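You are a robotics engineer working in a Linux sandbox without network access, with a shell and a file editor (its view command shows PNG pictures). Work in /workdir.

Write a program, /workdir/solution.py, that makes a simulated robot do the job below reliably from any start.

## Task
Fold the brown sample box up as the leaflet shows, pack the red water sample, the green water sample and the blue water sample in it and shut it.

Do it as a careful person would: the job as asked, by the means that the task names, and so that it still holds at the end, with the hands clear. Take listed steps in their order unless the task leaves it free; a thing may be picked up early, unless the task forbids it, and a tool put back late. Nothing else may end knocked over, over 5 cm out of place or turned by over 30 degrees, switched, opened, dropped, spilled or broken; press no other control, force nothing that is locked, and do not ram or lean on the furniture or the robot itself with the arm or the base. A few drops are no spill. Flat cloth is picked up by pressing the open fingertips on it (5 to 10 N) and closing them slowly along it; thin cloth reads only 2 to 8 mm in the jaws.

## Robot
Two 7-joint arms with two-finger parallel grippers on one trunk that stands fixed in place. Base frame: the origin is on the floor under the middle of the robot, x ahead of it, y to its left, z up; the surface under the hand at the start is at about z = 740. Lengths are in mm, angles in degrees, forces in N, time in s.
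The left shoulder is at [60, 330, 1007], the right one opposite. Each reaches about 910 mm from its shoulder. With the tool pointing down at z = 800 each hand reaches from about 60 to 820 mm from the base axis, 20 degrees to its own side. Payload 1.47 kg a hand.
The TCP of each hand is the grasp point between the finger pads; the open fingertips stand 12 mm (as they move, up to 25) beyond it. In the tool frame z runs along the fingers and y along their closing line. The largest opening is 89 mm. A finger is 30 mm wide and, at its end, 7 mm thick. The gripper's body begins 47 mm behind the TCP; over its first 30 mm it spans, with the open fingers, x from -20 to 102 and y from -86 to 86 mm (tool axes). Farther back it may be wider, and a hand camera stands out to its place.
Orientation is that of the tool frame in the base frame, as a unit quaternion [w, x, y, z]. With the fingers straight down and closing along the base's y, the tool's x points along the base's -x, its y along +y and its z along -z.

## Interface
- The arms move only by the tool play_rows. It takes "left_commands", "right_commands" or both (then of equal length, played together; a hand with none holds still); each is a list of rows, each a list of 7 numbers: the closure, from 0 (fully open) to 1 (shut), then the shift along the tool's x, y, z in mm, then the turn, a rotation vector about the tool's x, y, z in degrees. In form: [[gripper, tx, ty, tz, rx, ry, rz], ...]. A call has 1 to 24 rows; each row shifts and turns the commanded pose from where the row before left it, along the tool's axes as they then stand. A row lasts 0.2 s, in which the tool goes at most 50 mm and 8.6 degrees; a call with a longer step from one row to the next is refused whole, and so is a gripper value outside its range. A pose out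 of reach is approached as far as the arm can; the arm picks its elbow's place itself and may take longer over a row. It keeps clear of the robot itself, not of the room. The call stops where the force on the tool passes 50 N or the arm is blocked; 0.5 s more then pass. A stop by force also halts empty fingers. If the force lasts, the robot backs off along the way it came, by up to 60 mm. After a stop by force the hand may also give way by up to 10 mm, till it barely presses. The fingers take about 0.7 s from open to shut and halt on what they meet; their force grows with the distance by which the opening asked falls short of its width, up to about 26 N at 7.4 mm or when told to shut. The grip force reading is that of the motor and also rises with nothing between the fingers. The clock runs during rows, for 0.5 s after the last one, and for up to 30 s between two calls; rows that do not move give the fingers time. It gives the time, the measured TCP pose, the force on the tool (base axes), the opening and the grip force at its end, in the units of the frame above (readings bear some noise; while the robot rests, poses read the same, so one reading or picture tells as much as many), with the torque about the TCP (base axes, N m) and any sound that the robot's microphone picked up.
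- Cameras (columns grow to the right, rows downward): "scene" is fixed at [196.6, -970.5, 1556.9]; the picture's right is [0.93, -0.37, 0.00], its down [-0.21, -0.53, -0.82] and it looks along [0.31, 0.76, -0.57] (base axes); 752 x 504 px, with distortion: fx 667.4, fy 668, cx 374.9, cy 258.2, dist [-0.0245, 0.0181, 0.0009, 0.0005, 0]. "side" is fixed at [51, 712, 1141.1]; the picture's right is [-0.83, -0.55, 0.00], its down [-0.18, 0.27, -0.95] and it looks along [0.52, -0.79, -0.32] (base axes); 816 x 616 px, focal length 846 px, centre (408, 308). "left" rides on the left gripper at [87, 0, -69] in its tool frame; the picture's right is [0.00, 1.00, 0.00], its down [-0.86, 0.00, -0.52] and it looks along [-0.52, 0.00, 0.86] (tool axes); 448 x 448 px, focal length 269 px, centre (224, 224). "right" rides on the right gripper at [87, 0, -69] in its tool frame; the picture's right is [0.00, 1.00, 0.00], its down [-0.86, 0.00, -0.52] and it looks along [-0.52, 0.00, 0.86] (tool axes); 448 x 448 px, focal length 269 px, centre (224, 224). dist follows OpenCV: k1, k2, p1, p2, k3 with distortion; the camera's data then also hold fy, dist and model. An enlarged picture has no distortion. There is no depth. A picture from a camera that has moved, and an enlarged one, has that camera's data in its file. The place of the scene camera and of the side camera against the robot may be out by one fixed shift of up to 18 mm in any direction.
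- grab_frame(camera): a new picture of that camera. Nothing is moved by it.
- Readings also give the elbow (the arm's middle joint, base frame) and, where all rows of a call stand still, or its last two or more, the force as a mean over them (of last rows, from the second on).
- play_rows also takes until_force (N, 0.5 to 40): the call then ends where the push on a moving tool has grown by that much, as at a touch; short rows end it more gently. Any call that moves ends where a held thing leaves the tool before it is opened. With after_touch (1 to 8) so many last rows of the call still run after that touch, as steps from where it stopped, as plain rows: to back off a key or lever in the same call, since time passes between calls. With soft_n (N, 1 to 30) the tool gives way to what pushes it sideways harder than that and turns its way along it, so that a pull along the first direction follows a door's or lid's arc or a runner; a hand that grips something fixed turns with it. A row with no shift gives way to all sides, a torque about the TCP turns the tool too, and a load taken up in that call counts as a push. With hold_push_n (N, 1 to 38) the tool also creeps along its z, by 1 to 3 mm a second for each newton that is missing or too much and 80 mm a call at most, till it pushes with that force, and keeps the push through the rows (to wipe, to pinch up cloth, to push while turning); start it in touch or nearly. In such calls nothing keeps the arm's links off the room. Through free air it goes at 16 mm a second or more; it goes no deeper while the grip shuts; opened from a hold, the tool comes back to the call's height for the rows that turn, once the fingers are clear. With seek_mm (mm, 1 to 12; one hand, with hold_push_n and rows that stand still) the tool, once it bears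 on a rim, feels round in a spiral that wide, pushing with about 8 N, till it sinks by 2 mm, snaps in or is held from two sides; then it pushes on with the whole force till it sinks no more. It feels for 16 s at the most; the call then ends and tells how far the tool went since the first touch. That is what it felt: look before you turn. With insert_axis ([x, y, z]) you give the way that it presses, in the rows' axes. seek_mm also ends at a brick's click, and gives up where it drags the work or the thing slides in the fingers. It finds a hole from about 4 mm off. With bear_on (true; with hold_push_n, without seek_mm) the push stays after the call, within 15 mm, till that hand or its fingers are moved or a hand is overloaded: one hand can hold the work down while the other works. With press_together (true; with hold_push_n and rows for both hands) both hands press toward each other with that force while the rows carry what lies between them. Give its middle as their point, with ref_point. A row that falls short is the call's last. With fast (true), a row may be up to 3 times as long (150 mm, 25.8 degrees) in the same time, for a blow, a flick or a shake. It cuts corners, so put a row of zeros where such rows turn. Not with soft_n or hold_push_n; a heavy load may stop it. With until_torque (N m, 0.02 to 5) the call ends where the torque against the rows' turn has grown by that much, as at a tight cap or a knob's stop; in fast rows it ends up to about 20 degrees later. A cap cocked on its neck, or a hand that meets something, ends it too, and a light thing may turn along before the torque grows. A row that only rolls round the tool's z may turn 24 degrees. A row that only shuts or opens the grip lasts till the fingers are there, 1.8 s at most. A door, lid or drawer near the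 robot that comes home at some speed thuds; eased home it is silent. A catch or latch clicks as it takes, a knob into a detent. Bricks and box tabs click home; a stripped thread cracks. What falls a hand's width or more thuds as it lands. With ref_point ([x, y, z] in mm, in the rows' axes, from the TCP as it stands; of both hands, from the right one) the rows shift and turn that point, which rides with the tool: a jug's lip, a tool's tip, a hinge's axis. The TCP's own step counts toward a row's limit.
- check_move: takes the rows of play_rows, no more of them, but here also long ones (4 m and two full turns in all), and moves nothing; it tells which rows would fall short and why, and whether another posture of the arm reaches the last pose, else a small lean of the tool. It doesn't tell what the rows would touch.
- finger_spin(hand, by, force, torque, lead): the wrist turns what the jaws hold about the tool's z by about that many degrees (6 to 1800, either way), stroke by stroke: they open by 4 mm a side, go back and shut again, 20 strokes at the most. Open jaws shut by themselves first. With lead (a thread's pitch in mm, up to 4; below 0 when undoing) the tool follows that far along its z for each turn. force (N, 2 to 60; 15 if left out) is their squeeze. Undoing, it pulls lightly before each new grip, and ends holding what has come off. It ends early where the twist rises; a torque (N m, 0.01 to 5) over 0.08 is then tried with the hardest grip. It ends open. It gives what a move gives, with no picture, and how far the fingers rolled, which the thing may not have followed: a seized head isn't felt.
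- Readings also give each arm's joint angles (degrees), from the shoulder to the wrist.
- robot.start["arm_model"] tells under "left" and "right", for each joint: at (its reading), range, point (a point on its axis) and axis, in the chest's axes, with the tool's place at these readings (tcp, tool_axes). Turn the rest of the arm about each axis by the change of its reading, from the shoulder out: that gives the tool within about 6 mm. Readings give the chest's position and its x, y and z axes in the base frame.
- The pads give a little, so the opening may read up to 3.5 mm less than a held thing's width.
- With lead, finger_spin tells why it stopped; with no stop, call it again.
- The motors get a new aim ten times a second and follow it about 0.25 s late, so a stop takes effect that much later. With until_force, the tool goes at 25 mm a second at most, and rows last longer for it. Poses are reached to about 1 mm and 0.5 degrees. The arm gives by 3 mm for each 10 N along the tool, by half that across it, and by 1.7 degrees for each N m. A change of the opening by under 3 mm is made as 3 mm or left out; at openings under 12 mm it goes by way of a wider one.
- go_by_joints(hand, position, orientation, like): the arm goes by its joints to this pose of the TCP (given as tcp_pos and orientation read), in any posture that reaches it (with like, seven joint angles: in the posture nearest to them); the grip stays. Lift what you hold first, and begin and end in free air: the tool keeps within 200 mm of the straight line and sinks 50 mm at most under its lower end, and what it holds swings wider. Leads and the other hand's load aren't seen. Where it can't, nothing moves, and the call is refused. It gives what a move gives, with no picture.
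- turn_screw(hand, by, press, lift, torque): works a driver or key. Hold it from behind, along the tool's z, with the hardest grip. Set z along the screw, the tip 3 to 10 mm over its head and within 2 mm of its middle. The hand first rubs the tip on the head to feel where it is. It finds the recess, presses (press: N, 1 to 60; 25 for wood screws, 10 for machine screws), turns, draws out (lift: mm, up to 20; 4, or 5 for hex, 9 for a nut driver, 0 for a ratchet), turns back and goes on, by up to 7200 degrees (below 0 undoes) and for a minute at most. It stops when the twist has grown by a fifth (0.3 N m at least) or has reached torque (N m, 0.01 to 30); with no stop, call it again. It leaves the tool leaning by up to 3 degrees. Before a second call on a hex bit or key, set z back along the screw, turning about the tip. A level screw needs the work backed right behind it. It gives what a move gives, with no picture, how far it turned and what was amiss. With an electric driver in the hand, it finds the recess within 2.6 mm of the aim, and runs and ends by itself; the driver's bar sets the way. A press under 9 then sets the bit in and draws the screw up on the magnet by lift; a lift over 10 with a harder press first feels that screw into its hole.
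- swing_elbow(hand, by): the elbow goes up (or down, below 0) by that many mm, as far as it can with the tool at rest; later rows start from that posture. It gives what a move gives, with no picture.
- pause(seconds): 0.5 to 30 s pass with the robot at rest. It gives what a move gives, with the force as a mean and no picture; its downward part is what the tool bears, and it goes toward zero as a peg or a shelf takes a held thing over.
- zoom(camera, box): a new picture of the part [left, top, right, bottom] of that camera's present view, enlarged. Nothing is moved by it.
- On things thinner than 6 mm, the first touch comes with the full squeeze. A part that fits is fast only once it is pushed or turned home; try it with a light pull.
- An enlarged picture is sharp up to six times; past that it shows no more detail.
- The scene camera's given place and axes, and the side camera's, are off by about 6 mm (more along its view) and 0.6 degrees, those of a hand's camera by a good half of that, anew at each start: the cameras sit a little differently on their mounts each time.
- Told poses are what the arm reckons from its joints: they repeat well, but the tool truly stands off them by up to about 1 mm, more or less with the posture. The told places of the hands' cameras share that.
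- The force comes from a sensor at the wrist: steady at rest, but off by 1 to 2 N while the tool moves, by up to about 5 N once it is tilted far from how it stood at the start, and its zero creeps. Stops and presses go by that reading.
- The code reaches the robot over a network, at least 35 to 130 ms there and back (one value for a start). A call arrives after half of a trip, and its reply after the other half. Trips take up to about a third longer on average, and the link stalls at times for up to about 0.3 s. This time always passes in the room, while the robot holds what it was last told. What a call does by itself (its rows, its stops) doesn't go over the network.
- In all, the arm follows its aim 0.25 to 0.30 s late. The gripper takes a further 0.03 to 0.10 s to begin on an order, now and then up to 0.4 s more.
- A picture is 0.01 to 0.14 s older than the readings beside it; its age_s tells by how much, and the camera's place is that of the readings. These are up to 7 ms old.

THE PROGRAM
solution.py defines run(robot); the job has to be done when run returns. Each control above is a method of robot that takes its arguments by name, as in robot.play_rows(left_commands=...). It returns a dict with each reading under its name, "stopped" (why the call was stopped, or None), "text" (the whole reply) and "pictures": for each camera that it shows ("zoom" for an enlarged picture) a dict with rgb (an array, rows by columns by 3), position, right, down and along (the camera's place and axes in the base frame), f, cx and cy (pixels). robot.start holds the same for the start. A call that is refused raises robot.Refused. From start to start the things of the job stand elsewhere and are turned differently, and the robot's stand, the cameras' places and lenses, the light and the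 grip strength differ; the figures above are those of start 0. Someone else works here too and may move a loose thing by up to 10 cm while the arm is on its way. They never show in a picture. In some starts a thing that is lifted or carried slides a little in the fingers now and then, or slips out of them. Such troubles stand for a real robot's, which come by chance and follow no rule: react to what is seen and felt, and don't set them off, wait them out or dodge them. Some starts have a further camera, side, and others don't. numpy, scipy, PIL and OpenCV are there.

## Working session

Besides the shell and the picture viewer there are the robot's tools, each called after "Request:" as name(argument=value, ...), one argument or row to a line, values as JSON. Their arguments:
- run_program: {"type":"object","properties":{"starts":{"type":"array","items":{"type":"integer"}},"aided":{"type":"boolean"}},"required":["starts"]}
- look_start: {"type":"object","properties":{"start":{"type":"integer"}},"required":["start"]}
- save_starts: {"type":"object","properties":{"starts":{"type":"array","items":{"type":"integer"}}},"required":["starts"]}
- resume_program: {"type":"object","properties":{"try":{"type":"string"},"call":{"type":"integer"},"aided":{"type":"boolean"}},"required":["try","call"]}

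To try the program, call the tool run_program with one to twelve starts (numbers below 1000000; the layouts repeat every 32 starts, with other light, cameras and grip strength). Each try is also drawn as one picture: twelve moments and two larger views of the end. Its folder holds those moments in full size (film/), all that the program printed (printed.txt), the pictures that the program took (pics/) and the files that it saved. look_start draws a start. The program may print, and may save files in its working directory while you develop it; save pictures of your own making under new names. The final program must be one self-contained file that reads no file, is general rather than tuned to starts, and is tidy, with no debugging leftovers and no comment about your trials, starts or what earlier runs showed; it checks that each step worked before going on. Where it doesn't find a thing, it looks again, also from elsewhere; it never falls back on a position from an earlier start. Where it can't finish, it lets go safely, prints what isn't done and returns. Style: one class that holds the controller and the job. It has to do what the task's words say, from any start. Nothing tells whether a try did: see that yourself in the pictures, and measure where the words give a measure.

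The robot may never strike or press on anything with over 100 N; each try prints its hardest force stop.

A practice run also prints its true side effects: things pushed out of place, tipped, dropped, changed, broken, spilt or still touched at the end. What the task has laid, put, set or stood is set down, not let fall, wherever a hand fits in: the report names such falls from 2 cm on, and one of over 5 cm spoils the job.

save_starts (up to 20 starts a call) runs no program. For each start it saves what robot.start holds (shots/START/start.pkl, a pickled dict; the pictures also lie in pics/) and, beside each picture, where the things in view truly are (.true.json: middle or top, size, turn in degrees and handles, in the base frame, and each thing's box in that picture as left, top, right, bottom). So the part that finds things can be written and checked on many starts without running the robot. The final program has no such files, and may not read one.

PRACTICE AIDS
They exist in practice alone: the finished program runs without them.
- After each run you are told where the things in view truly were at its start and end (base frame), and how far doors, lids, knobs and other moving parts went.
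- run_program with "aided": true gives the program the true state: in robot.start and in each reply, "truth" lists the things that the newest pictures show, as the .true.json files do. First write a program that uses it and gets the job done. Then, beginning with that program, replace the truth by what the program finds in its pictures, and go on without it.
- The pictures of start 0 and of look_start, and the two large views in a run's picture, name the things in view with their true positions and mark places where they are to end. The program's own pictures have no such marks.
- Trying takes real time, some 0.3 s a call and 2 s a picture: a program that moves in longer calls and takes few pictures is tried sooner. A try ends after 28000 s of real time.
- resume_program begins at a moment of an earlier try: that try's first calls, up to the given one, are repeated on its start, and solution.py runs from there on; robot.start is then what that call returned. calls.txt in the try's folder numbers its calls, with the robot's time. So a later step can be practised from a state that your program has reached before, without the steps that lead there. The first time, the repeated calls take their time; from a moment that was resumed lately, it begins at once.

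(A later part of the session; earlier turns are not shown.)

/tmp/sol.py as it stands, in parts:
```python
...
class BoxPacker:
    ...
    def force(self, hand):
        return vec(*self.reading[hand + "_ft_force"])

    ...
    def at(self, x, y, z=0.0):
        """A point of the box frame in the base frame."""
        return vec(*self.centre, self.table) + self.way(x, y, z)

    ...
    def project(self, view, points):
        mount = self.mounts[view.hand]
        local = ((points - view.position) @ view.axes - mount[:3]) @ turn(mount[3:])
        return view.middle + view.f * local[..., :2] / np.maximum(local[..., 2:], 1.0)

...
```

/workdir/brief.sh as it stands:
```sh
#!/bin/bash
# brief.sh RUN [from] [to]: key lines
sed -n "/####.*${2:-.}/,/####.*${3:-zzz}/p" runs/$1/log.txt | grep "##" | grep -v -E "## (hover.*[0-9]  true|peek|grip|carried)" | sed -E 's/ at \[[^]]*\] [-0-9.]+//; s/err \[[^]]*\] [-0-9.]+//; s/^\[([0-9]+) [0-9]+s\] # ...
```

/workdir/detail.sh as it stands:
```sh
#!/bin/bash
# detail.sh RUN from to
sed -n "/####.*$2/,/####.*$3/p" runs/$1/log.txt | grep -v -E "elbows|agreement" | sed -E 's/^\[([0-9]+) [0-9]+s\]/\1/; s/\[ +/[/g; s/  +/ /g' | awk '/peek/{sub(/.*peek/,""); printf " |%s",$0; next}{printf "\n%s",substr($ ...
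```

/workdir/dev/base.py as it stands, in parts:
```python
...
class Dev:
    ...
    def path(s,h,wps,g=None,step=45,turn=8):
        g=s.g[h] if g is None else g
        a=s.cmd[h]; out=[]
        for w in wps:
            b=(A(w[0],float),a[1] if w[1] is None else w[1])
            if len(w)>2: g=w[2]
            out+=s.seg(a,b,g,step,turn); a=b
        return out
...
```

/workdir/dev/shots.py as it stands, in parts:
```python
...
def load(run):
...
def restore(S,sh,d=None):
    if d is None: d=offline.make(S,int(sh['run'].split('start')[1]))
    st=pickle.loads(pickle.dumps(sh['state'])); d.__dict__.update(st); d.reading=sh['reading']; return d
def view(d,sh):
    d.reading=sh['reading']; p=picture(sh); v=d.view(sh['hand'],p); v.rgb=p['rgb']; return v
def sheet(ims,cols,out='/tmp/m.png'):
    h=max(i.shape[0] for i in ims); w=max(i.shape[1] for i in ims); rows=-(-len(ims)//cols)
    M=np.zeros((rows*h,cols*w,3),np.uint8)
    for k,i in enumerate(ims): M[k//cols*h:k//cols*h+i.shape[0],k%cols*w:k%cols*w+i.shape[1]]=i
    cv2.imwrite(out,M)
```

```bash
cd /workdir && for r in 054_start6 054_start9 054_start11; do echo == $r; ./detail.sh $r "wall top" "left wing" | grep -v "^$" | awk '/w 9\.|w 8\.|w 10\./{f=1} f' | cut -c1-170 | head -22; done
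```

```text
== 054_start6
231 wait l tip [43.6 -65.2 16.5] e [-1. 1.8 0.7] F [-1.6 2.9 1.2] w 9.1 2.0 g 16.0 | Ls=87 Rs=87 Lf=90 Rf=90 A=91 B=58 C=121
233 3 r tip [0.9 37.4 62.2] e [1.4 1.8 -6.2] F [0.5 0.1 0. ] w 0.0 0.0 g 22.9
234 7 r tip [-41.5 -62.1 68.2] e [-1.6 0.4 -0.2] F [0.4 0. 0. ] w 0.0 0.0 g 22.9
236 1 r tip [-39.7 -63.5 68.5] e [0.1 -0.8 -0. ] F [0.2 0.1 0.2] w 0.0 0.0 g 22.9
237 1 r tip [-38.9 -63.8 62.1] e [0.8 -0.7 0.9] F [0.3 -0.2 0.3] w 0.0 0.0 g 22.3
238 7 r tip [-39.4 -63.8 54.2] e [0. 0. 0.] F [0.5 -0.1 0.7] w 0.0 0.0 g 22.5
239 2 r tip [-39.7 -64.1 53.8] e [-0.2 -0.3 3.2] F [2.5 1.3 5.5] w 0.0 0.0 g 22.8 | Ls=88 Rs=88 Lf=90 Rf=90 A=91 B=60 C=120
241 2 r tip [-39.9 -64.4 53.5] e [-0.4 -0.6 6.4] F [4.8 3. 11.3] w 0.0 0.0 g 22.8 | Ls=88 Rs=88 Lf=90 Rf=90 A=91 B=60 C=119
243 2 r tip [-40.1 -64.7 53.3] e [-0.5 -0.8 9.8] F [6.2 3.7 17.9] w 0.0 0.0 g 22.8 | Ls=88 Rs=88 Lf=90 Rf=90 A=91 B=60 C=119
245 2 r tip [-40.1 -65.1 53.4] e [-0.6 -1.2 13.4] F [8.3 5. 22.9] w 0.0 0.0 g 22.5 | Ls=88 Rs=88 Lf=90 Rf=90 A=91 B=61 C=119
247 2 r tip [-40.4 -65.6 53.2] e [-0.9 -1.7 16.7] F [10.5 6.8 28.5] w 0.0 0.0 g 23.2 | Ls=88 Rs=88 Lf=90 Rf=90 A=90 B=61 C=118
249 2 r tip [-40.7 -66.1 52.9] e [-1.1 -2.2 19.9] F [12.5 7.4 33.8] w 0.0 0.0 g 22.9 | Ls=88 Rs=88 Lf=90 Rf=90 A=90 B=62 C=118
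251 1 r tip [-41. -66.5 52.8] e [-1.4 -2.6 21.6] F [14. 8.6 37.4] w 0.0 0.0 g 22.5 | Ls=88 Rs=88 Lf=90 Rf=90 A=90 B=62 C=118
253 1 r tip [-41.3 -66.6 52.7] e [-1.6 -2.7 22.3] F [13.1 7.8 38.3] w 0.0 0.0 g 22.3 | Ls=88 Rs=88 Lf=90 Rf=90 A=90 B=63 C=117
255 1 l tip [41.5 -68.7 17.6] e [-0.5 -0.1 1.3] F [0. -0.2 0.1] w 23.6 24.0 g 0.1
255 ## SOUND heard: click, click
256 2 r tip [-39.9 -63.4 51.7] e [-0.4 0.3 1.2] F [-0.3 -0.1 2.1] w 0.0 0.0 g 22.8 | Ls=89 Rs=89 Lf=90 Rf=90 A=89 B=84 C=95
258 2 l tip [41.4 -69.1 74.3] e [-0.6 -0.4 0.7] F [0. -0.2 -0.1] w 23.6 24.0 g 0.1
258 1 r tip [-38.7 -63.6 74.4] e [0.8 0.1 0.9] F [0. -0.2 0.2] w 0.0 0.0 g 23.2
259 7 l tip [34.7 -118.1 302.4] e [0.3 1.2 -0.3] F [0.4 -0.2 -0.1] w 88.3 88.9 g 0.1
259 7 r tip [32. 259.5 304.1] e [-0.9 -1.4 1.2] F [0.2 0.1 -0.3] w 88.7 88.9 g 0.0
260 1 l tip [34.6 -118.1 302.5] e [0.2 1.2 -0.2] F [0.1 0.1 -0.1] w 88.3 88.9 g 0.1
== 054_start9
239 wait l tip [-46.4 -63.2 19.2] e [-1.3 3.6 3.5] F [-1.7 5.3 2.4] w 9.1 2.0 g 19.3 | Ls=87 Rs=87 Lf=90 Rf=90 A=91 B=58 C=121
241 3 r tip [1.3 20. 57.8] e [2.8 -1.5 -10.7] F [-0.3 0.3 0.6] w 0.0 0.0 g 20.7
242 4 r tip [49.2 -61.9 71.1] e [-0.2 0.7 0.8] F [-0.4 0.1 0.7] w 0.0 0.0 g 20.3
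243 1 r tip [48.9 -59.9 61.6] e [-0.5 0.4 0.2] F [-0.4 0.2 0.6] w 0.0 0.0 g 20.4
244 7 r tip [49.1 -60.1 53.5] e [0. 0. 0.] F [-0.7 0.2 1. ] w 0.0 0.0 g 20.8
245 2 r tip [48.9 -60. 53.5] e [-0.1 0. 3.5] F [1.8 0.4 7. ] w 0.0 0.0 g 20.8 | Ls=88 Rs=88 Lf=90 Rf=90 A=91 B=59 C=120
247 2 r tip [48.8 -60.2 53.4] e [-0.1 -0. 6.8] F [5.7 0.5 16.1] w 0.0 0.0 g 20.3 | Ls=88 Rs=88 Lf=90 Rf=90 A=91 B=60 C=120
249 2 r tip [48.7 -60.3 53.3] e [-0.2 -0.1 10.2] F [8. 0.8 22.2] w 0.0 0.0 g 20.4 | Ls=88 Rs=88 Lf=90 Rf=90 A=91 B=60 C=120
251 2 r tip [48.5 -60.3 52.9] e [-0.4 -0. 13.2] F [9.8 0.3 28.3] w 0.0 0.0 g 20.3 | Ls=88 Rs=88 Lf=90 Rf=90 A=91 B=60 C=119
253 2 r tip [48.2 -60.3 52.9] e [-0.6 -0. 16.6] F [13.4 0.5 37.1] w 0.0 0.0 g 20.8 | Ls=88 Rs=88 Lf=90 Rf=90 A=91 B=61 C=119
255 1 r tip [48. -60.3 52.9] e [-0.8 -0. 17.5] F [12.9 0.5 36.7] w 0.0 0.0 g 19.9 | Ls=88 Rs=88 Lf=90 Rf=90 A=90 B=61 C=118
257 1 r tip [47.7 -60.4 52.9] e [-1.1 -0.1 18.5] F [14.2 0.6 39.2] w 0.0 0.0 g 19.9 | Ls=88 Rs=88 Lf=90 Rf=90 A=90 B=61 C=118
259 1 l tip [-48.6 -63.2 22.4] e [-0.6 2.3 3.7] F [-0.4 -0. -0.3] w 24.3 24.0 g 0.1
259 ## SOUND heard: click, click
260 2 r tip [49.4 -59.9 54.2] e [0.3 0.2 0.2] F [-0.4 0.2 0.4] w 0.0 0.0 g 20.5
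261 2 l tip [-48.7 -63.3 76.5] e [-0.7 2.2 3.2] F [-0.3 -0.1 -0.1] w 24.3 24.0 g 0.0
261 1 r tip [49.3 -59.9 75.4] e [0.2 0.2 0.2] F [-0.4 0.2 0.4] w 0.0 0.0 g 20.5
262 5 l tip [-5.3 -151.1 303.4] e [-0.4 -0.3 0.6] F [0.4 0.3 0.2] w 88.7 88.9 g 0.0
262 6 r tip [172.9 185. 303.7] e [-0.8 0.4 0.9] F [-0.1 -0.3 0.4] w 88.7 88.9 g 0.1
265 ## check at [600. -70.1] -151.8 A=90 B=90 C=90 Ls=92 Rs=90 Lb=90 Rb=91 Lf=90 Rf=90 err [0.6 0.8] -0.3 true Ls=8
265 #### fold the left wing
== 054_start11
256 wait r tip [44.9 -63.9 17.4] e [-0.2 3.1 1.7] F [0.9 2.5 2. ] w 9.2 2.0 g 12.2 | Ls=88 Rs=87 Lf=90 Rf=90 A=91 B=59 C=121
258 3 l tip [-0.9 36.6 53.4] e [-3. 1. -15.1] F [0.9 0.2 0. ] w 0.0 0.0 g 21.9
259 8 l tip [-42. -62.2 70.4] e [-0.2 0.4 -0.8] F [-0. 0.4 -0.7] w 0.0 0.0 g 22.6
260 1 l tip [-41.9 -60.6 63.8] e [-0.2 0.3 -0.8] F [0.1 0.4 -0.8] w 0.0 0.0 g 22.8
261 7 l tip [-42. -60.5 57.6] e [0. 0. 0.] F [-0.3 0.4 0. ] w 0.0 0.0 g 22.7
262 2 l tip [-41.7 -60.6 57.3] e [0.3 -0.1 3.4] F [-1.4 1.2 3.1] w 0.0 0.0 g 22.8 | Ls=88 Rs=88 Lf=90 Rf=90 A=91 B=60 C=120
264 2 l tip [-41.4 -60.9 57.2] e [0.5 -0.3 6.7] F [-2.4 1.7 7.8] w 0.0 0.0 g 22.5 | Ls=88 Rs=88 Lf=90 Rf=90 A=91 B=60 C=119
266 2 l tip [-41.2 -61.3 56.8] e [0.6 -0.7 9.8] F [-4.4 2.4 12. ] w 0.0 0.0 g 22.2 | Ls=88 Rs=88 Lf=90 Rf=90 A=91 B=60 C=119
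268 2 l tip [-39.7 -60.6 56.2] e [2.1 0. 12.6] F [-1.7 2.8 14.4] w 0.0 0.0 g 22.8 | Ls=88 Rs=88 Lf=90 Rf=90 A=91 B=60 C=119
270 2 l tip [-39.3 -60.8 55.8] e [2.5 -0.2 15.7] F [-5.4 5.3 19.6] w 0.0 0.0 g 22.3 | Ls=88 Rs=88 Lf=90 Rf=90 A=90 B=61 C=118
272 2 l tip [-39.1 -61.3 55.7] e [2.6 -0.6 19.1] F [-6.9 5.4 23.4] w 0.0 0.0 g 22.4 | Ls=88 Rs=88 Lf=90 Rf=90 A=90 B=61 C=118
274 2 l tip [-38.9 -61.7 55.5] e [2.8 -0.9 22.4] F [-8.9 6.4 27.5] w 0.0 0.0 g 22.7 | Ls=88 Rs=88 Lf=90 Rf=90 A=90 B=62 C=118
276 2 l tip [-38.5 -61.6 54.9] e [3.2 -0.9 25.3] F [-11.4 8.3 31.5] w 0.0 0.0 g 22.5 | Ls=88 Rs=88 Lf=90 Rf=90 A=90 B=71 C=109
278 2 l tip [-38.4 -61.3 53.6] e [3.2 -0.6 26.5] F [-10.6 8.3 32.9] w 0.0 0.0 g 22.7
278 ## SOUND heard: click, click | Ls=89 Rs=89 Lf=90 Rf=90 A=90 B=81 C=100
280 1 r tip [46.3 -64. 19.5] e [0. 2.3 2.2] F [-0.4 0.3 0.6] w 24.1 24.0 g 0.5
281 2 l tip [-39.5 -60.5 53.9] e [2.3 0.1 6.9] F [2. 0.6 6.8] w 0.0 0.0 g 23.0 | Ls=89 Rs=89 Lf=90 Rf=90 A=89 B=85 C=94
283 1 l tip [-42.5 -60.5 77. ] e [-0.4 -0. 0.7] F [0. 0.6 -0.8] w 0.0 0.0 g 22.6
283 2 r tip [45.3 -64.3 75.6] e [-0.9 2. 2.3] F [-0.2 0.5 0.3] w 24.1 24.0 g 0.1
284 10 l tip [-133.7 283.7 304.8] e [0.3 -2.3 1.9] F [-0.2 0.7 0.7] w 88.8 88.9 g 0.0
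284 5 r tip [57.1 -42.6 302.7] e [0.6 0.3 -0.2] F [0. 0.1 0.2] w 88.8 88.9 g 0.0
285 1 l tip [-133.3 285.9 303.7] e [0.7 -0.1 0.8] F [0.2 0.2 0.2] w 88.8 88.9 g 0.0
```

```bash
cd /workdir && ls runs/054_start1 | head; sed -n '236,268p' runs/054_start1/calls.txt | cut -c1-200; ./detail.sh 054_start1 "wall top" zzz | sed -n '16,34p' | cut -c1-170; python3 - <<'E'
import pickle
sh,st=pickle.load(open('runs/054_start1/dev.pkl','rb'))
for s in sh:
    if 232<s['call']<282: print(s['call'],s['hand'],s['tag'][:20],s['reading']['left_joint angles'],s['reading']['right_joint angles'])
print(st[234]['model']['right']['range'])
E
```

```text
calls.txt
dev.pkl
film
film.png
log.txt
pics
printed.txt
solution.py
236 408.1 s grab_frame
237 408.2 s grab_frame
238 409.4 s play_rows
239 411.0 s play_rows
240 411.8 s play_rows
241 413.2 s play_rows
242 416.6 s play_rows
243 416.6 s grab_frame
244 417.8 s play_rows
245 417.8 s grab_frame
246 419.0 s play_rows
247 419.1 s grab_frame
248 421.6 s pause
249 421.7 s grab_frame
250 423.4 s play_rows
251 423.4 s grab_frame
252 425.2 s play_rows
253 425.2 s grab_frame
254 427.8 s pause
255 427.8 s grab_frame
256 429.0 s play_rows
257 430.0 s play_rows
258 430.9 s swing_elbow
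259 431.7 s play_rows
260 432.6 s swing_elbow
261 433.4 s play_rows
262 434.3 s swing_elbow
263 435.3 s play_rows
264 436.4 s play_rows
265 437.4 s play_rows
266 438.3 s play_rows
267 439.2 s play_rows
268 442.1 s play_rows
252 3 l tip [44.9 -63.7 17.3] e [0.1 3.3 1.6] F [0.4 2.7 4. ] w 12.7 2.0 g 14.0 | Ls=87 Rs=87 Lf=90 Rf=90 A=91 B=49 C=124
254 wait l tip [44.6 -65.6 16. ] e [-0.2 1.4 0.2] F [-1.4 2.5 2.1] w 9.1 2.0 g 16.9 | Ls=87 Rs=87 Lf=90 Rf=90 A=91 B=58 C=121
256 3 r tip [1.1 36.2 60. ] e [0.9 0.7 -8.5] F [-0.2 0.2 0.1] w 0.0 0.0 g 18.5
257 6 r tip [-4. 26.7 63.9] e [55.2 92.3 -3.1] F [-0.9 0.3 0.5] w 0.0 0.0 g 18.7
257 ## SHORT right hand out of reach, approached as far as the arm can: row 1 (row 1: joint 7 at its end (1 is at t
259 5 r tip [-3.8 26.4 65.1] e [55.5 92. -1.9] F [-0.7 0.4 0.9] w 0.0 0.0 g 18.8
259 ## SHORT right hand out of reach, approached as far as the arm can: row 1 (row 1: joint 7 at its end (1 is at t
261 5 r tip [-3.8 26.4 65.1] e [55.5 92. -1.9] F [-0.6 0.4 0.8] w 0.0 0.0 g 19.1
261 ## SHORT right hand out of reach, approached as far as the arm can: row 1 (row 1: joint 7 at its end (1 is at t
262 ## TROUBLE a hand does not get to its place
263 1 l tip [46.1 -67.6 14.7] e [0.1 -0.1 -1.1] F [0.4 -0.1 0.1] w 23.9 23.1 g 0.4
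264 1 r tip [-3.8 26. 64.4] e [-0.1 -0.1 -0.1] F [-0.5 0.3 0.8] w 14.0 14.0 g 0.0
265 2 l tip [45.7 -67.7 92.1] e [-0.3 -0.1 -0.8] F [0.2 0. 0.1] w 24.4 23.1 g 2.0
266 1 r tip [-4.9 26.5 78.1] e [-1.1 0.5 -15.4] F [-0.6 0.2 0.5] w 14.0 14.0 g 0.2
266 ## SHORT right hand out of reach, approached as far as the arm can: row 1 (row 1: joint 7 at its end (1 is at t
267 1 r tip [-6.4 28.2 93.8] e [-1.5 1.8 0.3] F [-0.8 0.5 0.6] w 14.0 14.0 g 0.1
268 5 l tip [123.9 -70. 302.1] e [-1. -0.6 -0.8] F [0.1 -0. -0.3] w 88.9 88.9 g 0.1
268 11 r tip [-71. 253.1 303.7] e [1.1 -2.4 0.8] F [-0.6 0.2 0.1] w 88.9 88.9 g 0.1
270 1 l tip [124.1 -69.8 302.1] e [-0.7 -0.4 -0.8] F [0.3 0.3 -0.3] w 88.9 88.9 g 0.0
233 left check front wall [18.2, -1.6, -1.1, 104.3, -0.1, 77.4, 107.2] [1.5, 36.3, 33.6, 56.7, 160.9, -91.9, -60.9]
234 right check front wall [18.2, -1.6, -1.1, 104.3, -0.1, 77.4, 107.2] [1.5, 36.3, 33.6, 56.7, 160.9, -91.9, -60.9]
236 left hover wall top [13.6, 15.4, -1.1, 120.9, 42.3, 37.8, 132.0] [2.8, 60.2, 64.0, 70.2, 126.3, -59.1, -176.1]
237 right hover wall top [13.6, 15.4, -1.1, 120.9, 42.3, 37.8, 132.0] [2.8, 60.2, 64.0, 70.2, 126.3, -59.1, -176.1]
272 left check front wall,wal [41.5, -3.1, -22.2, 105.8, -1.0, 77.1, 109.6] [-4.1, 33.4, 39.3, 63.0, 159.8, -90.1, -59.9]
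273 right check front wall,wal [41.5, -3.1, -22.2, 105.8, -1.0, 77.1, 109.6] [-4.1, 33.4, 39.3, 63.0, 159.8, -90.1, -59.9]
277 left hover wall top [31.3, 16.7, -22.0, 120.6, 50.2, 42.5, 124.5] [5.9, 60.5, 60.9, 69.6, 126.9, -56.9, -173.8]
278 right hover wall top [31.3, 16.7, -22.0, 120.6, 50.2, 42.5, 124.5] [5.9, 60.5, 60.9, 69.6, 126.9, -56.9, -173.8]
[[-175.0, 175.0], [-116.0, 118.0], [-175.0, 175.0], [-3.0, 181.0], [-175.0, 175.0], [-95.0, 178.0], [-175.0, 175.0]]
```

```bash
cd /workdir && python3 - <<'E'
import pickle,glob,numpy as np
for r in sorted(glob.glob('runs/05[2-4]_start*')):
    try: sh,st=pickle.load(open(r+'/dev.pkl','rb'))
    except Exception as e: continue
    out=[]
    for h in ('left','right'):
        J=np.array([s['reading'][h+'_joint angles'] for s in sh]); c=[s['call'] for s in sh]
        flip=(np.abs(J[:,4])>100)|(J[:,5]<-10)
        out.append(f"{h} flips {flip.sum()}/{len(J)} first {[(c[k],sh[k]['tag'][:18],J[k].round().astype(int).tolist()) for k in np.nonzero(flip)[0][:1]]} J3 {J[:,2].min():.0f}..{J[:,2].max():.0f}")
    print(r[5:],*out)
E
```

```text
052_start1 left flips 0/73 first [] J3 -25..16 right flips 0/73 first [] J3 -5..162
052_start2 left flips 0/89 first [] J3 -51..34 right flips 0/89 first [] J3 -57..43
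052_start3 left flips 0/89 first [] J3 -37..13 right flips 2/89 first [(386, 'hover back wall', [34, -1, -4, 148, 120, 26, 38])] J3 -58..31
052_start5 left flips 2/90 first [(279, 'hover left wing', [108, 32, -62, 135, -46, -12, -12])] J3 -62..48 right flips 0/90 first [] J3 -85..78
052_start6 left flips 2/70 first [(135, 'hover right back e', [94, 21, -60, 150, -26, -23, 130])] J3 -63..60 right flips 2/70 first [(11, 'hover left side', [59, 6, -24, 142, 107, 17, 146])] J3 -49..44
052_start8 left flips 2/90 first [(64, 'hover right side', [-12, 21, 45, 146, -19, -17, 168])] J3 -42..159 right flips 4/90 first [(11, 'hover left side', [22, 6, 9, 140, 119, 10, 138])] J3 -61..46
053_start1 left flips 0/40 first [] J3 -18..2 right flips 0/40 first [] J3 78..148
053_start3 left flips 0/62 first [] J3 -36..-3 right flips 0/62 first [] J3 -59..20
053_start6 left flips 0/72 first [] J3 -12..31 right flips 2/72 first [(11, 'hover left side', [59, 6, -24, 142, 107, 17, 146])] J3 -48..-5
053_start9 left flips 0/43 first [] J3 -61..6 right flips 0/43 first [] J3 -46..13
054_start1 left flips 0/71 first [] J3 -51..16 right flips 20/71 first [(12, 'hover left side', [-119, -21, 152, 125, 107, 14, 72])] J3 -11..152
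054_start10 left flips 0/57 first [] J3 -27..28 right flips 0/57 first [] J3 -50..65
054_start11 left flips 4/90 first [(72, 'hover right side', [0, 28, 53, 136, 38, -17, 121])] J3 -38..160 right flips 0/90 first [] J3 -62..38
054_start6 left flips 0/85 first [] J3 -45..66 right flips 2/85 first [(11, 'hover left side', [59, 6, -24, 141, 107, 17, 146])] J3 -49..21
054_start9 left flips 2/85 first [(278, 'hover left wing', [49, 20, -10, 122, -108, 3, 27])] J3 -59..12 right flips 0/85 first [] J3 -168..17
```

```bash
cd /workdir
cat > dev/v1.py <<'E'
import sys; sys.path.insert(0,'/workdir/dev')
from shots import *
import importlib.util
S=offline.load() if hasattr(offline,'load') else None
E
cat dev/offline.py; python3 - <<'E'
import pickle,glob,numpy as np
for r in sorted(glob.glob('runs/05[0-4]_start*')):
    try: sh,st=pickle.load(open(r+'/dev.pkl','rb'))
    except Exception as e: continue
    last={}; ev=[]
    for s in sh:
        for c in ('red','green','blue','box'):
            if c in s['fresh']:
                p=np.array(s['truth'][c]['centre'][:2])
                if c in last and np.linalg.norm(p-last[c])>8: ev.append((s['call'],c,int(np.linalg.norm(p-last[c])),s['tag'][:14]))
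                last[c]=p
    print(r[5:],ev)
E
```

```text
import pickle,sys,types,glob,numpy as np
sys.path.insert(0,'/workdir')
def load():
    m=types.ModuleType('sol'); src=''.join(open(p).read() for p in sorted(glob.glob('/workdir/src/[0-8]*.py')))
    open('/tmp/sol.py','w').write(src)
    exec(compile(src,'/tmp/sol.py','exec'),m.__dict__); return m
class Fake:
    def __init__(s,n): s.start=pickle.load(open(f'/workdir/shots/{n%32}/start.pkl','rb'))
def make(S,n=3,centre=(422,-26),yaw=-91):
    d=S.BoxPacker(Fake(n)); d.centre=np.array(centre,float); d.yaw=yaw
    return d
050_start0 [(42, 'box', 77, 'check ')]
050_start12 [(56, 'red', 230, 'hover right si'), (64, 'box', 35, 'check ')]
050_start20 [(25, 'green', 407, 'hover left sid'), (58, 'box', 56, 'check ')]
050_start23 [(48, 'green', 311, 'hover right si'), (86, 'green', 101, 'hover left bac')]
050_start24 [(47, 'red', 505, 'carry green'), (58, 'green', 210, 'hover right si'), (65, 'box', 88, 'check ')]
050_start31 [(174, 'red', 436, 'carry green'), (186, 'green', 385, 'check left fro'), (196, 'box', 23, 'check '), (224, 'box', 16, 'check right fr')]
050_start4 [(42, 'box', 61, 'check '), (93, 'green', 395, 'hover right ba'), (103, 'box', 18, 'check right ba'), (209, 'blue', 182, 'hover left fro'), (233, 'red', 8, 'check right fr'), (233, 'box', 25, 'check right fr')]
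050_start7 []
051_start12 []
051_start7 []
052_start1 [(54, 'green', 482, 'carry blue'), (70, 'blue', 564, 'hover right si'), (79, 'box', 75, 'check '), (284, 'box', 25, 'check ')]
052_start2 [(50, 'blue', 67, 'hover right si'), (126, 'box', 15, 'check left fro'), (346, 'red', 234, 'check '), (360, 'green', 264, 'check '), (378, 'blue', 290, 'check ')]
052_start3 [(143, 'box', 36, 'check '), (213, 'box', 14, 'check front wa'), (279, 'box', 22, 'check '), (346, 'red', 220, 'check '), (364, 'green', 301, 'check '), (382, 'blue', 331, 'check ')]
052_start5 [(52, 'red', 511, 'carry green'), (64, 'green', 43, 'hover right si'), (72, 'box', 38, 'check '), (361, 'red', 268, 'check '), (379, 'green', 338, 'check '), (395, 'blue', 231, 'check ')]
052_start6 [(50, 'red', 299, 'carry green'), (65, 'green', 501, 'hover right si'), (98, 'blue', 440, 'hover right si'), (175, 'box', 10, 'check right fr'), (193, 'blue', 72, 'hover inner wa'), (201, 'box', 40, 'check ')]
052_start8 [(49, 'red', 518, 'hover right si'), (59, 'box', 56, 'check '), (218, 'box', 36, 'check front wa'), (249, 'box', 14, 'check front wa'), (337, 'box', 8, 'check '), (378, 'red', 349, 'check '), (393, 'green', 237, 'check '), (409, 'blue', 280, 'check ')]
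053_start1 [(192, 'box', 16, 'check front wa')]
053_start3 [(47, 'box', 12, 'check '), (137, 'box', 44, 'check '), (154, 'box', 44, 'check '), (230, 'box', 11, 'check front wa')]
053_start6 [(49, 'box', 12, 'check '), (64, 'blue', 68, 'hover right si'), (134, 'box', 45, 'check '), (157, 'box', 14, 'check '), (174, 'box', 13, 'check '), (194, 'box', 77, 'check '), (265, 'box', 12, 'check front wa')]
053_start9 [(47, 'green', 434, 'hover right si'), (58, 'box', 27, 'check '), (74, 'red', 140, 'hover right si'), (221, 'box', 12, 'check front wa')]
054_start1 [(51, 'green', 482, 'carry blue'), (66, 'blue', 563, 'hover right si'), (76, 'box', 76, 'check '), (272, 'box', 14, 'check front wa'), (307, 'box', 12, 'check front wa'), (359, 'box', 15, 'check front wa'), (372, 'box', 42, 'check '), (421, 'box', 8, 'check front wa')]
054_start10 [(51, 'red', 423, 'hover right si'), (58, 'box', 72, 'check '), (74, 'green', 381, 'hover right si'), (166, 'box', 31, 'check right fr')]
054_start11 [(54, 'red', 250, 'hover right si'), (67, 'box', 38, 'check '), (137, 'blue', 15, 'check left fro'), (137, 'box', 33, 'check left fro'), (151, 'box', 10, 'check left fro'), (167, 'green', 177, 'hover right fr'), (179, 'box', 10, 'check right fr'), (214, 'box', 101, 'check '), (387, 'red', 219, 'check '), (402, 'green', 189, 'check '), (420, 'blue', 168, 'carry blue'), (434, 'blue', 388, 'check ')]
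054_start6 [(53, 'red', 298, 'carry green'), (66, 'green', 501, 'hover right si'), (79, 'box', 56, 'check '), (139, 'box', 21, 'check right ba'), (153, 'box', 11, 'check left fro'), (167, 'box', 27, 'check right fr'), (301, 'box', 41, 'check '), (371, 'red', 343, 'check '), (385, 'green', 345, 'check '), (399, 'blue', 268, 'check ')]
054_start9 [(24, 'red', 439, 'hover left sid'), (71, 'green', 399, 'hover right si'), (84, 'box', 91, 'check '), (170, 'box', 26, 'check right fr'), (275, 'box', 133, 'check '), (360, 'red', 233, 'check '), (375, 'green', 145, 'check '), (393, 'blue', 181, 'check ')]
```

```bash
cd /workdir && for r in 052_start2 050_start23 052_start5 052_start6 053_start6 053_start9 054_start11; do echo "$r: $(grep -E '## (carry|drag)' runs/$r/log.txt | sed -E 's/array//g; s/np.float64//; s/ [0-9]+s\] ## / /; s/  +/ /g' | cut -c1-75 | tr '\n' ';')"; done; W=150 ./brief.sh 054_start11 "right side" "inner wall"
```

```text
052_start2: [34 drag [374.9 -27. -85.2] -> [380. -30. 0.] ['blue'];[34 carry blue (([532.4, 205.4]), (-144.0)) -> (([568., 264.]), 0);[329 carry red (([ 432.1, -238.4]), (103.0)) -> (([369.4, -16.6]), np.float;[347 carry green (([ 567.6, -222.3]), (-174.0)) -> (([414.1, -10.7]), np.fl;[361 carry blue (([567.1, 262.9]), (90.0)) -> (([458.7, -5.2]), np.float64(;
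050_start23: [34 drag [351.1 -25.8 -97.1] -> [ 380. 0. -120.] ['green'];[34 carry green (([ 514.3, -212.1]), -43.28903579711914) -> (([504., 200.]);[68 carry green (([491.8, 102.4]), -4.538225173950195) -> (([504., 200.]), ;[97 carry red (([ 397.5, -198.6]), 69.31281280517578) -> (([440., 328.]), 0;[103 carry red (([ 397.9, -198.4]), 69.08028411865234) -> (([440., 328.]), ;[109 carry red (([ 397.9, -198.3]), 68.862060546875) -> (([440., 328.]), 0);[115 carry red (([ 397.7, -198.7]), 68.19342041015625) -> (([440., 328.]), ;
052_start5: [35 drag [ 520.9 -6.8 -123.8] -> [ 530. 30. -210.] ['red', 'green'];[35 carry red (([ 384.2, -164.4]), (150.0)) -> (([664., 264.]), 0);[49 carry green (([ 503.4, -282.9]), (-84.0)) -> (([ 536., -312.]), 0);[347 carry red (([662.7, 264.7]), (90.0)) -> (([601.4, 4.9]), np.float64(-1;[362 carry green (([ 535.1, -313. ]), (0.0)) -> (([561.9, 26.3]), np.float6;[380 carry blue (([751.2, 49.4]), (26.0)) -> (([522.3, 47.6]), np.float64(-;
052_start6: [33 drag [ 490.3 -6.1 -122.3] -> [ 440. -30. -180.] ['red', 'green'];[33 carry red (([ 330.7, -159.3]), (176.0)) -> (([ 536., -376.]), 0);[47 carry green (([ 419.1, -209.3]), (-118.0)) -> (([664., 232.]), 0);[79 carry blue (([565.7, 172.3]), (49.0)) -> (([ 440., -248.]), 0);[176 drag [ 505.8 -6.1 -120.1] -> [ 500. 30. -210.] ['blue'];[176 carry blue (([ 437.8, -250.2]), (2.0)) -> (([ 472., -312.]), 0);
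053_start6: [31 drag [ 490.8 -6.4 -122.3] -> [ 500. -30. -120.] [];[50 carry blue (([567.5, 172.5]), (49.0)) -> (([600., 232.]), 0);[121 drag [ 496.5 5.7 -124.1] -> [ 530. 0. -120.] [];[140 drag [ 517.3 45.8 -125.1] -> [ 530. 0. -120.] [];[161 drag [ 514.5 59.1 -124.8] -> [ 530. 0. -120.] [];[180 drag [ 513.6 72. -124.2] -> [ 530. 0. -120.] [];
053_start9: [31 drag [ 586.5 30. -120.4] -> [ 590. 0. -150.] ['green'];[31 carry green (([ 602.4, -194.9]), (-7.0)) -> (([664., 232.]), 0);[59 carry red (([ 480. , -118.2]), (105.0)) -> (([376., -24.]), 0);
054_start11: [39 drag [ 501.5 -95.5 -121.3] -> [ 470. -120. -60.] ['red'];[39 carry red (([ 389.7, -241.8]), (52.0)) -> (([ 600., -376.]), 0);[152 carry green (([ 521. , -299.3]), (-17.0)) -> (([ 696., -280.]), 0);[202 drag [ 522.9 -109.8 -62. ] -> [ 500. -210. -30.] [];[370 carry red (([ 601. , -375.9]), (90.0)) -> (([ 478.4, -194. ]), np.floa;[388 carry green (([ 695.9, -278.6]), (0.0)) -> (([ 517.9, -215.4]), np.flo;[403 carry blue (([791.4, 24.8]), (-95.0)) -> (([ 557.5, -236.7]), np.float;[403 carry blue (([791.4, 24.8]), (-95.0)) -> (([664., 136.]), 0);[415 carry blue (([664., 136.]), 180) -> (([ 557.5, -236.7]), (61.448921134;
68 right side;74 pair 24 right 0 left 20;93 check Rs=92 Rf=-26 Rb=-27 true Ls=88 Rs=91 Lf=-15 Rf=-27 Lb=-15 Rb=-27;93 left back ear;97 pair 16 left 0 right 41;107 check Lb=92 true Ls=80 Rs=91 Lf=-15 Rf=-27 Lb=90 Rb=-27;107 right back ear;111 pair 27 right 0 left 45;122 check Rb=87 true Ls=80 Rs=83 Lf=-15 Rf=-27 Lb=90 Rb=88;122 left front ear;127 pair 30 right 0 left 12;138 check Lf=64 true Ls=88 Rs=83 Lf=53 Rf=-27 Lb=90 Rb=88;142 pair 18 right 0 left 1;152 check Lf=83 true Ls=79 Rs=83 Lf=96 Rf=-27 Lb=90 Rb=88;152 right front ear;152 carry green (([ 521. , -299.3]), np.float64(-17.0)) -> (([ 696., -280.]),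 0);169 pair 21 right 0 left 0;180 check Rf=99 true Ls=79 Rs=74 Lf=96 Rf=98 Lb=89 Rb=88;180 inner wall;
```

```bash
cd /workdir && cat > dev/v1.py <<'E'
import sys; sys.path.insert(0,'/workdir/dev')
from shots import *
S=offline.load()
run=sys.argv[1]; keys=sys.argv[2].split('|')
sh,st=load(run); ims=[]
for s in sh:
    if s['tag'].startswith('check') and any(s['tag'][6:].startswith(k) for k in keys) and s['place']:
        d=restore(S,s); d.centre,d.yaw=s['place']; v=view(d,s)
        c=d.project(v,d.at(0,30,20)).astype(int); im=cv2.copyMakeBorder(v.rgb[...,::-1],200,200,200,200,0)[c[1]+50:c[1]+350,c[0]+50:c[0]+350]
        im=cv2.resize(im,None,fx=1.3,fy=1.3,interpolation=cv2.INTER_CUBIC); cv2.putText(im,s['tag'][6:22],(4,14),0,0.5,(0,0,255)); ims.append(im)
sheet(ims[:12],4)
E
OMP_NUM_THREADS=1 python3 dev/v1.py 054_start6 "right front ear|inner wall|front wall|flap|back wall"
```

```text
(no output)
```

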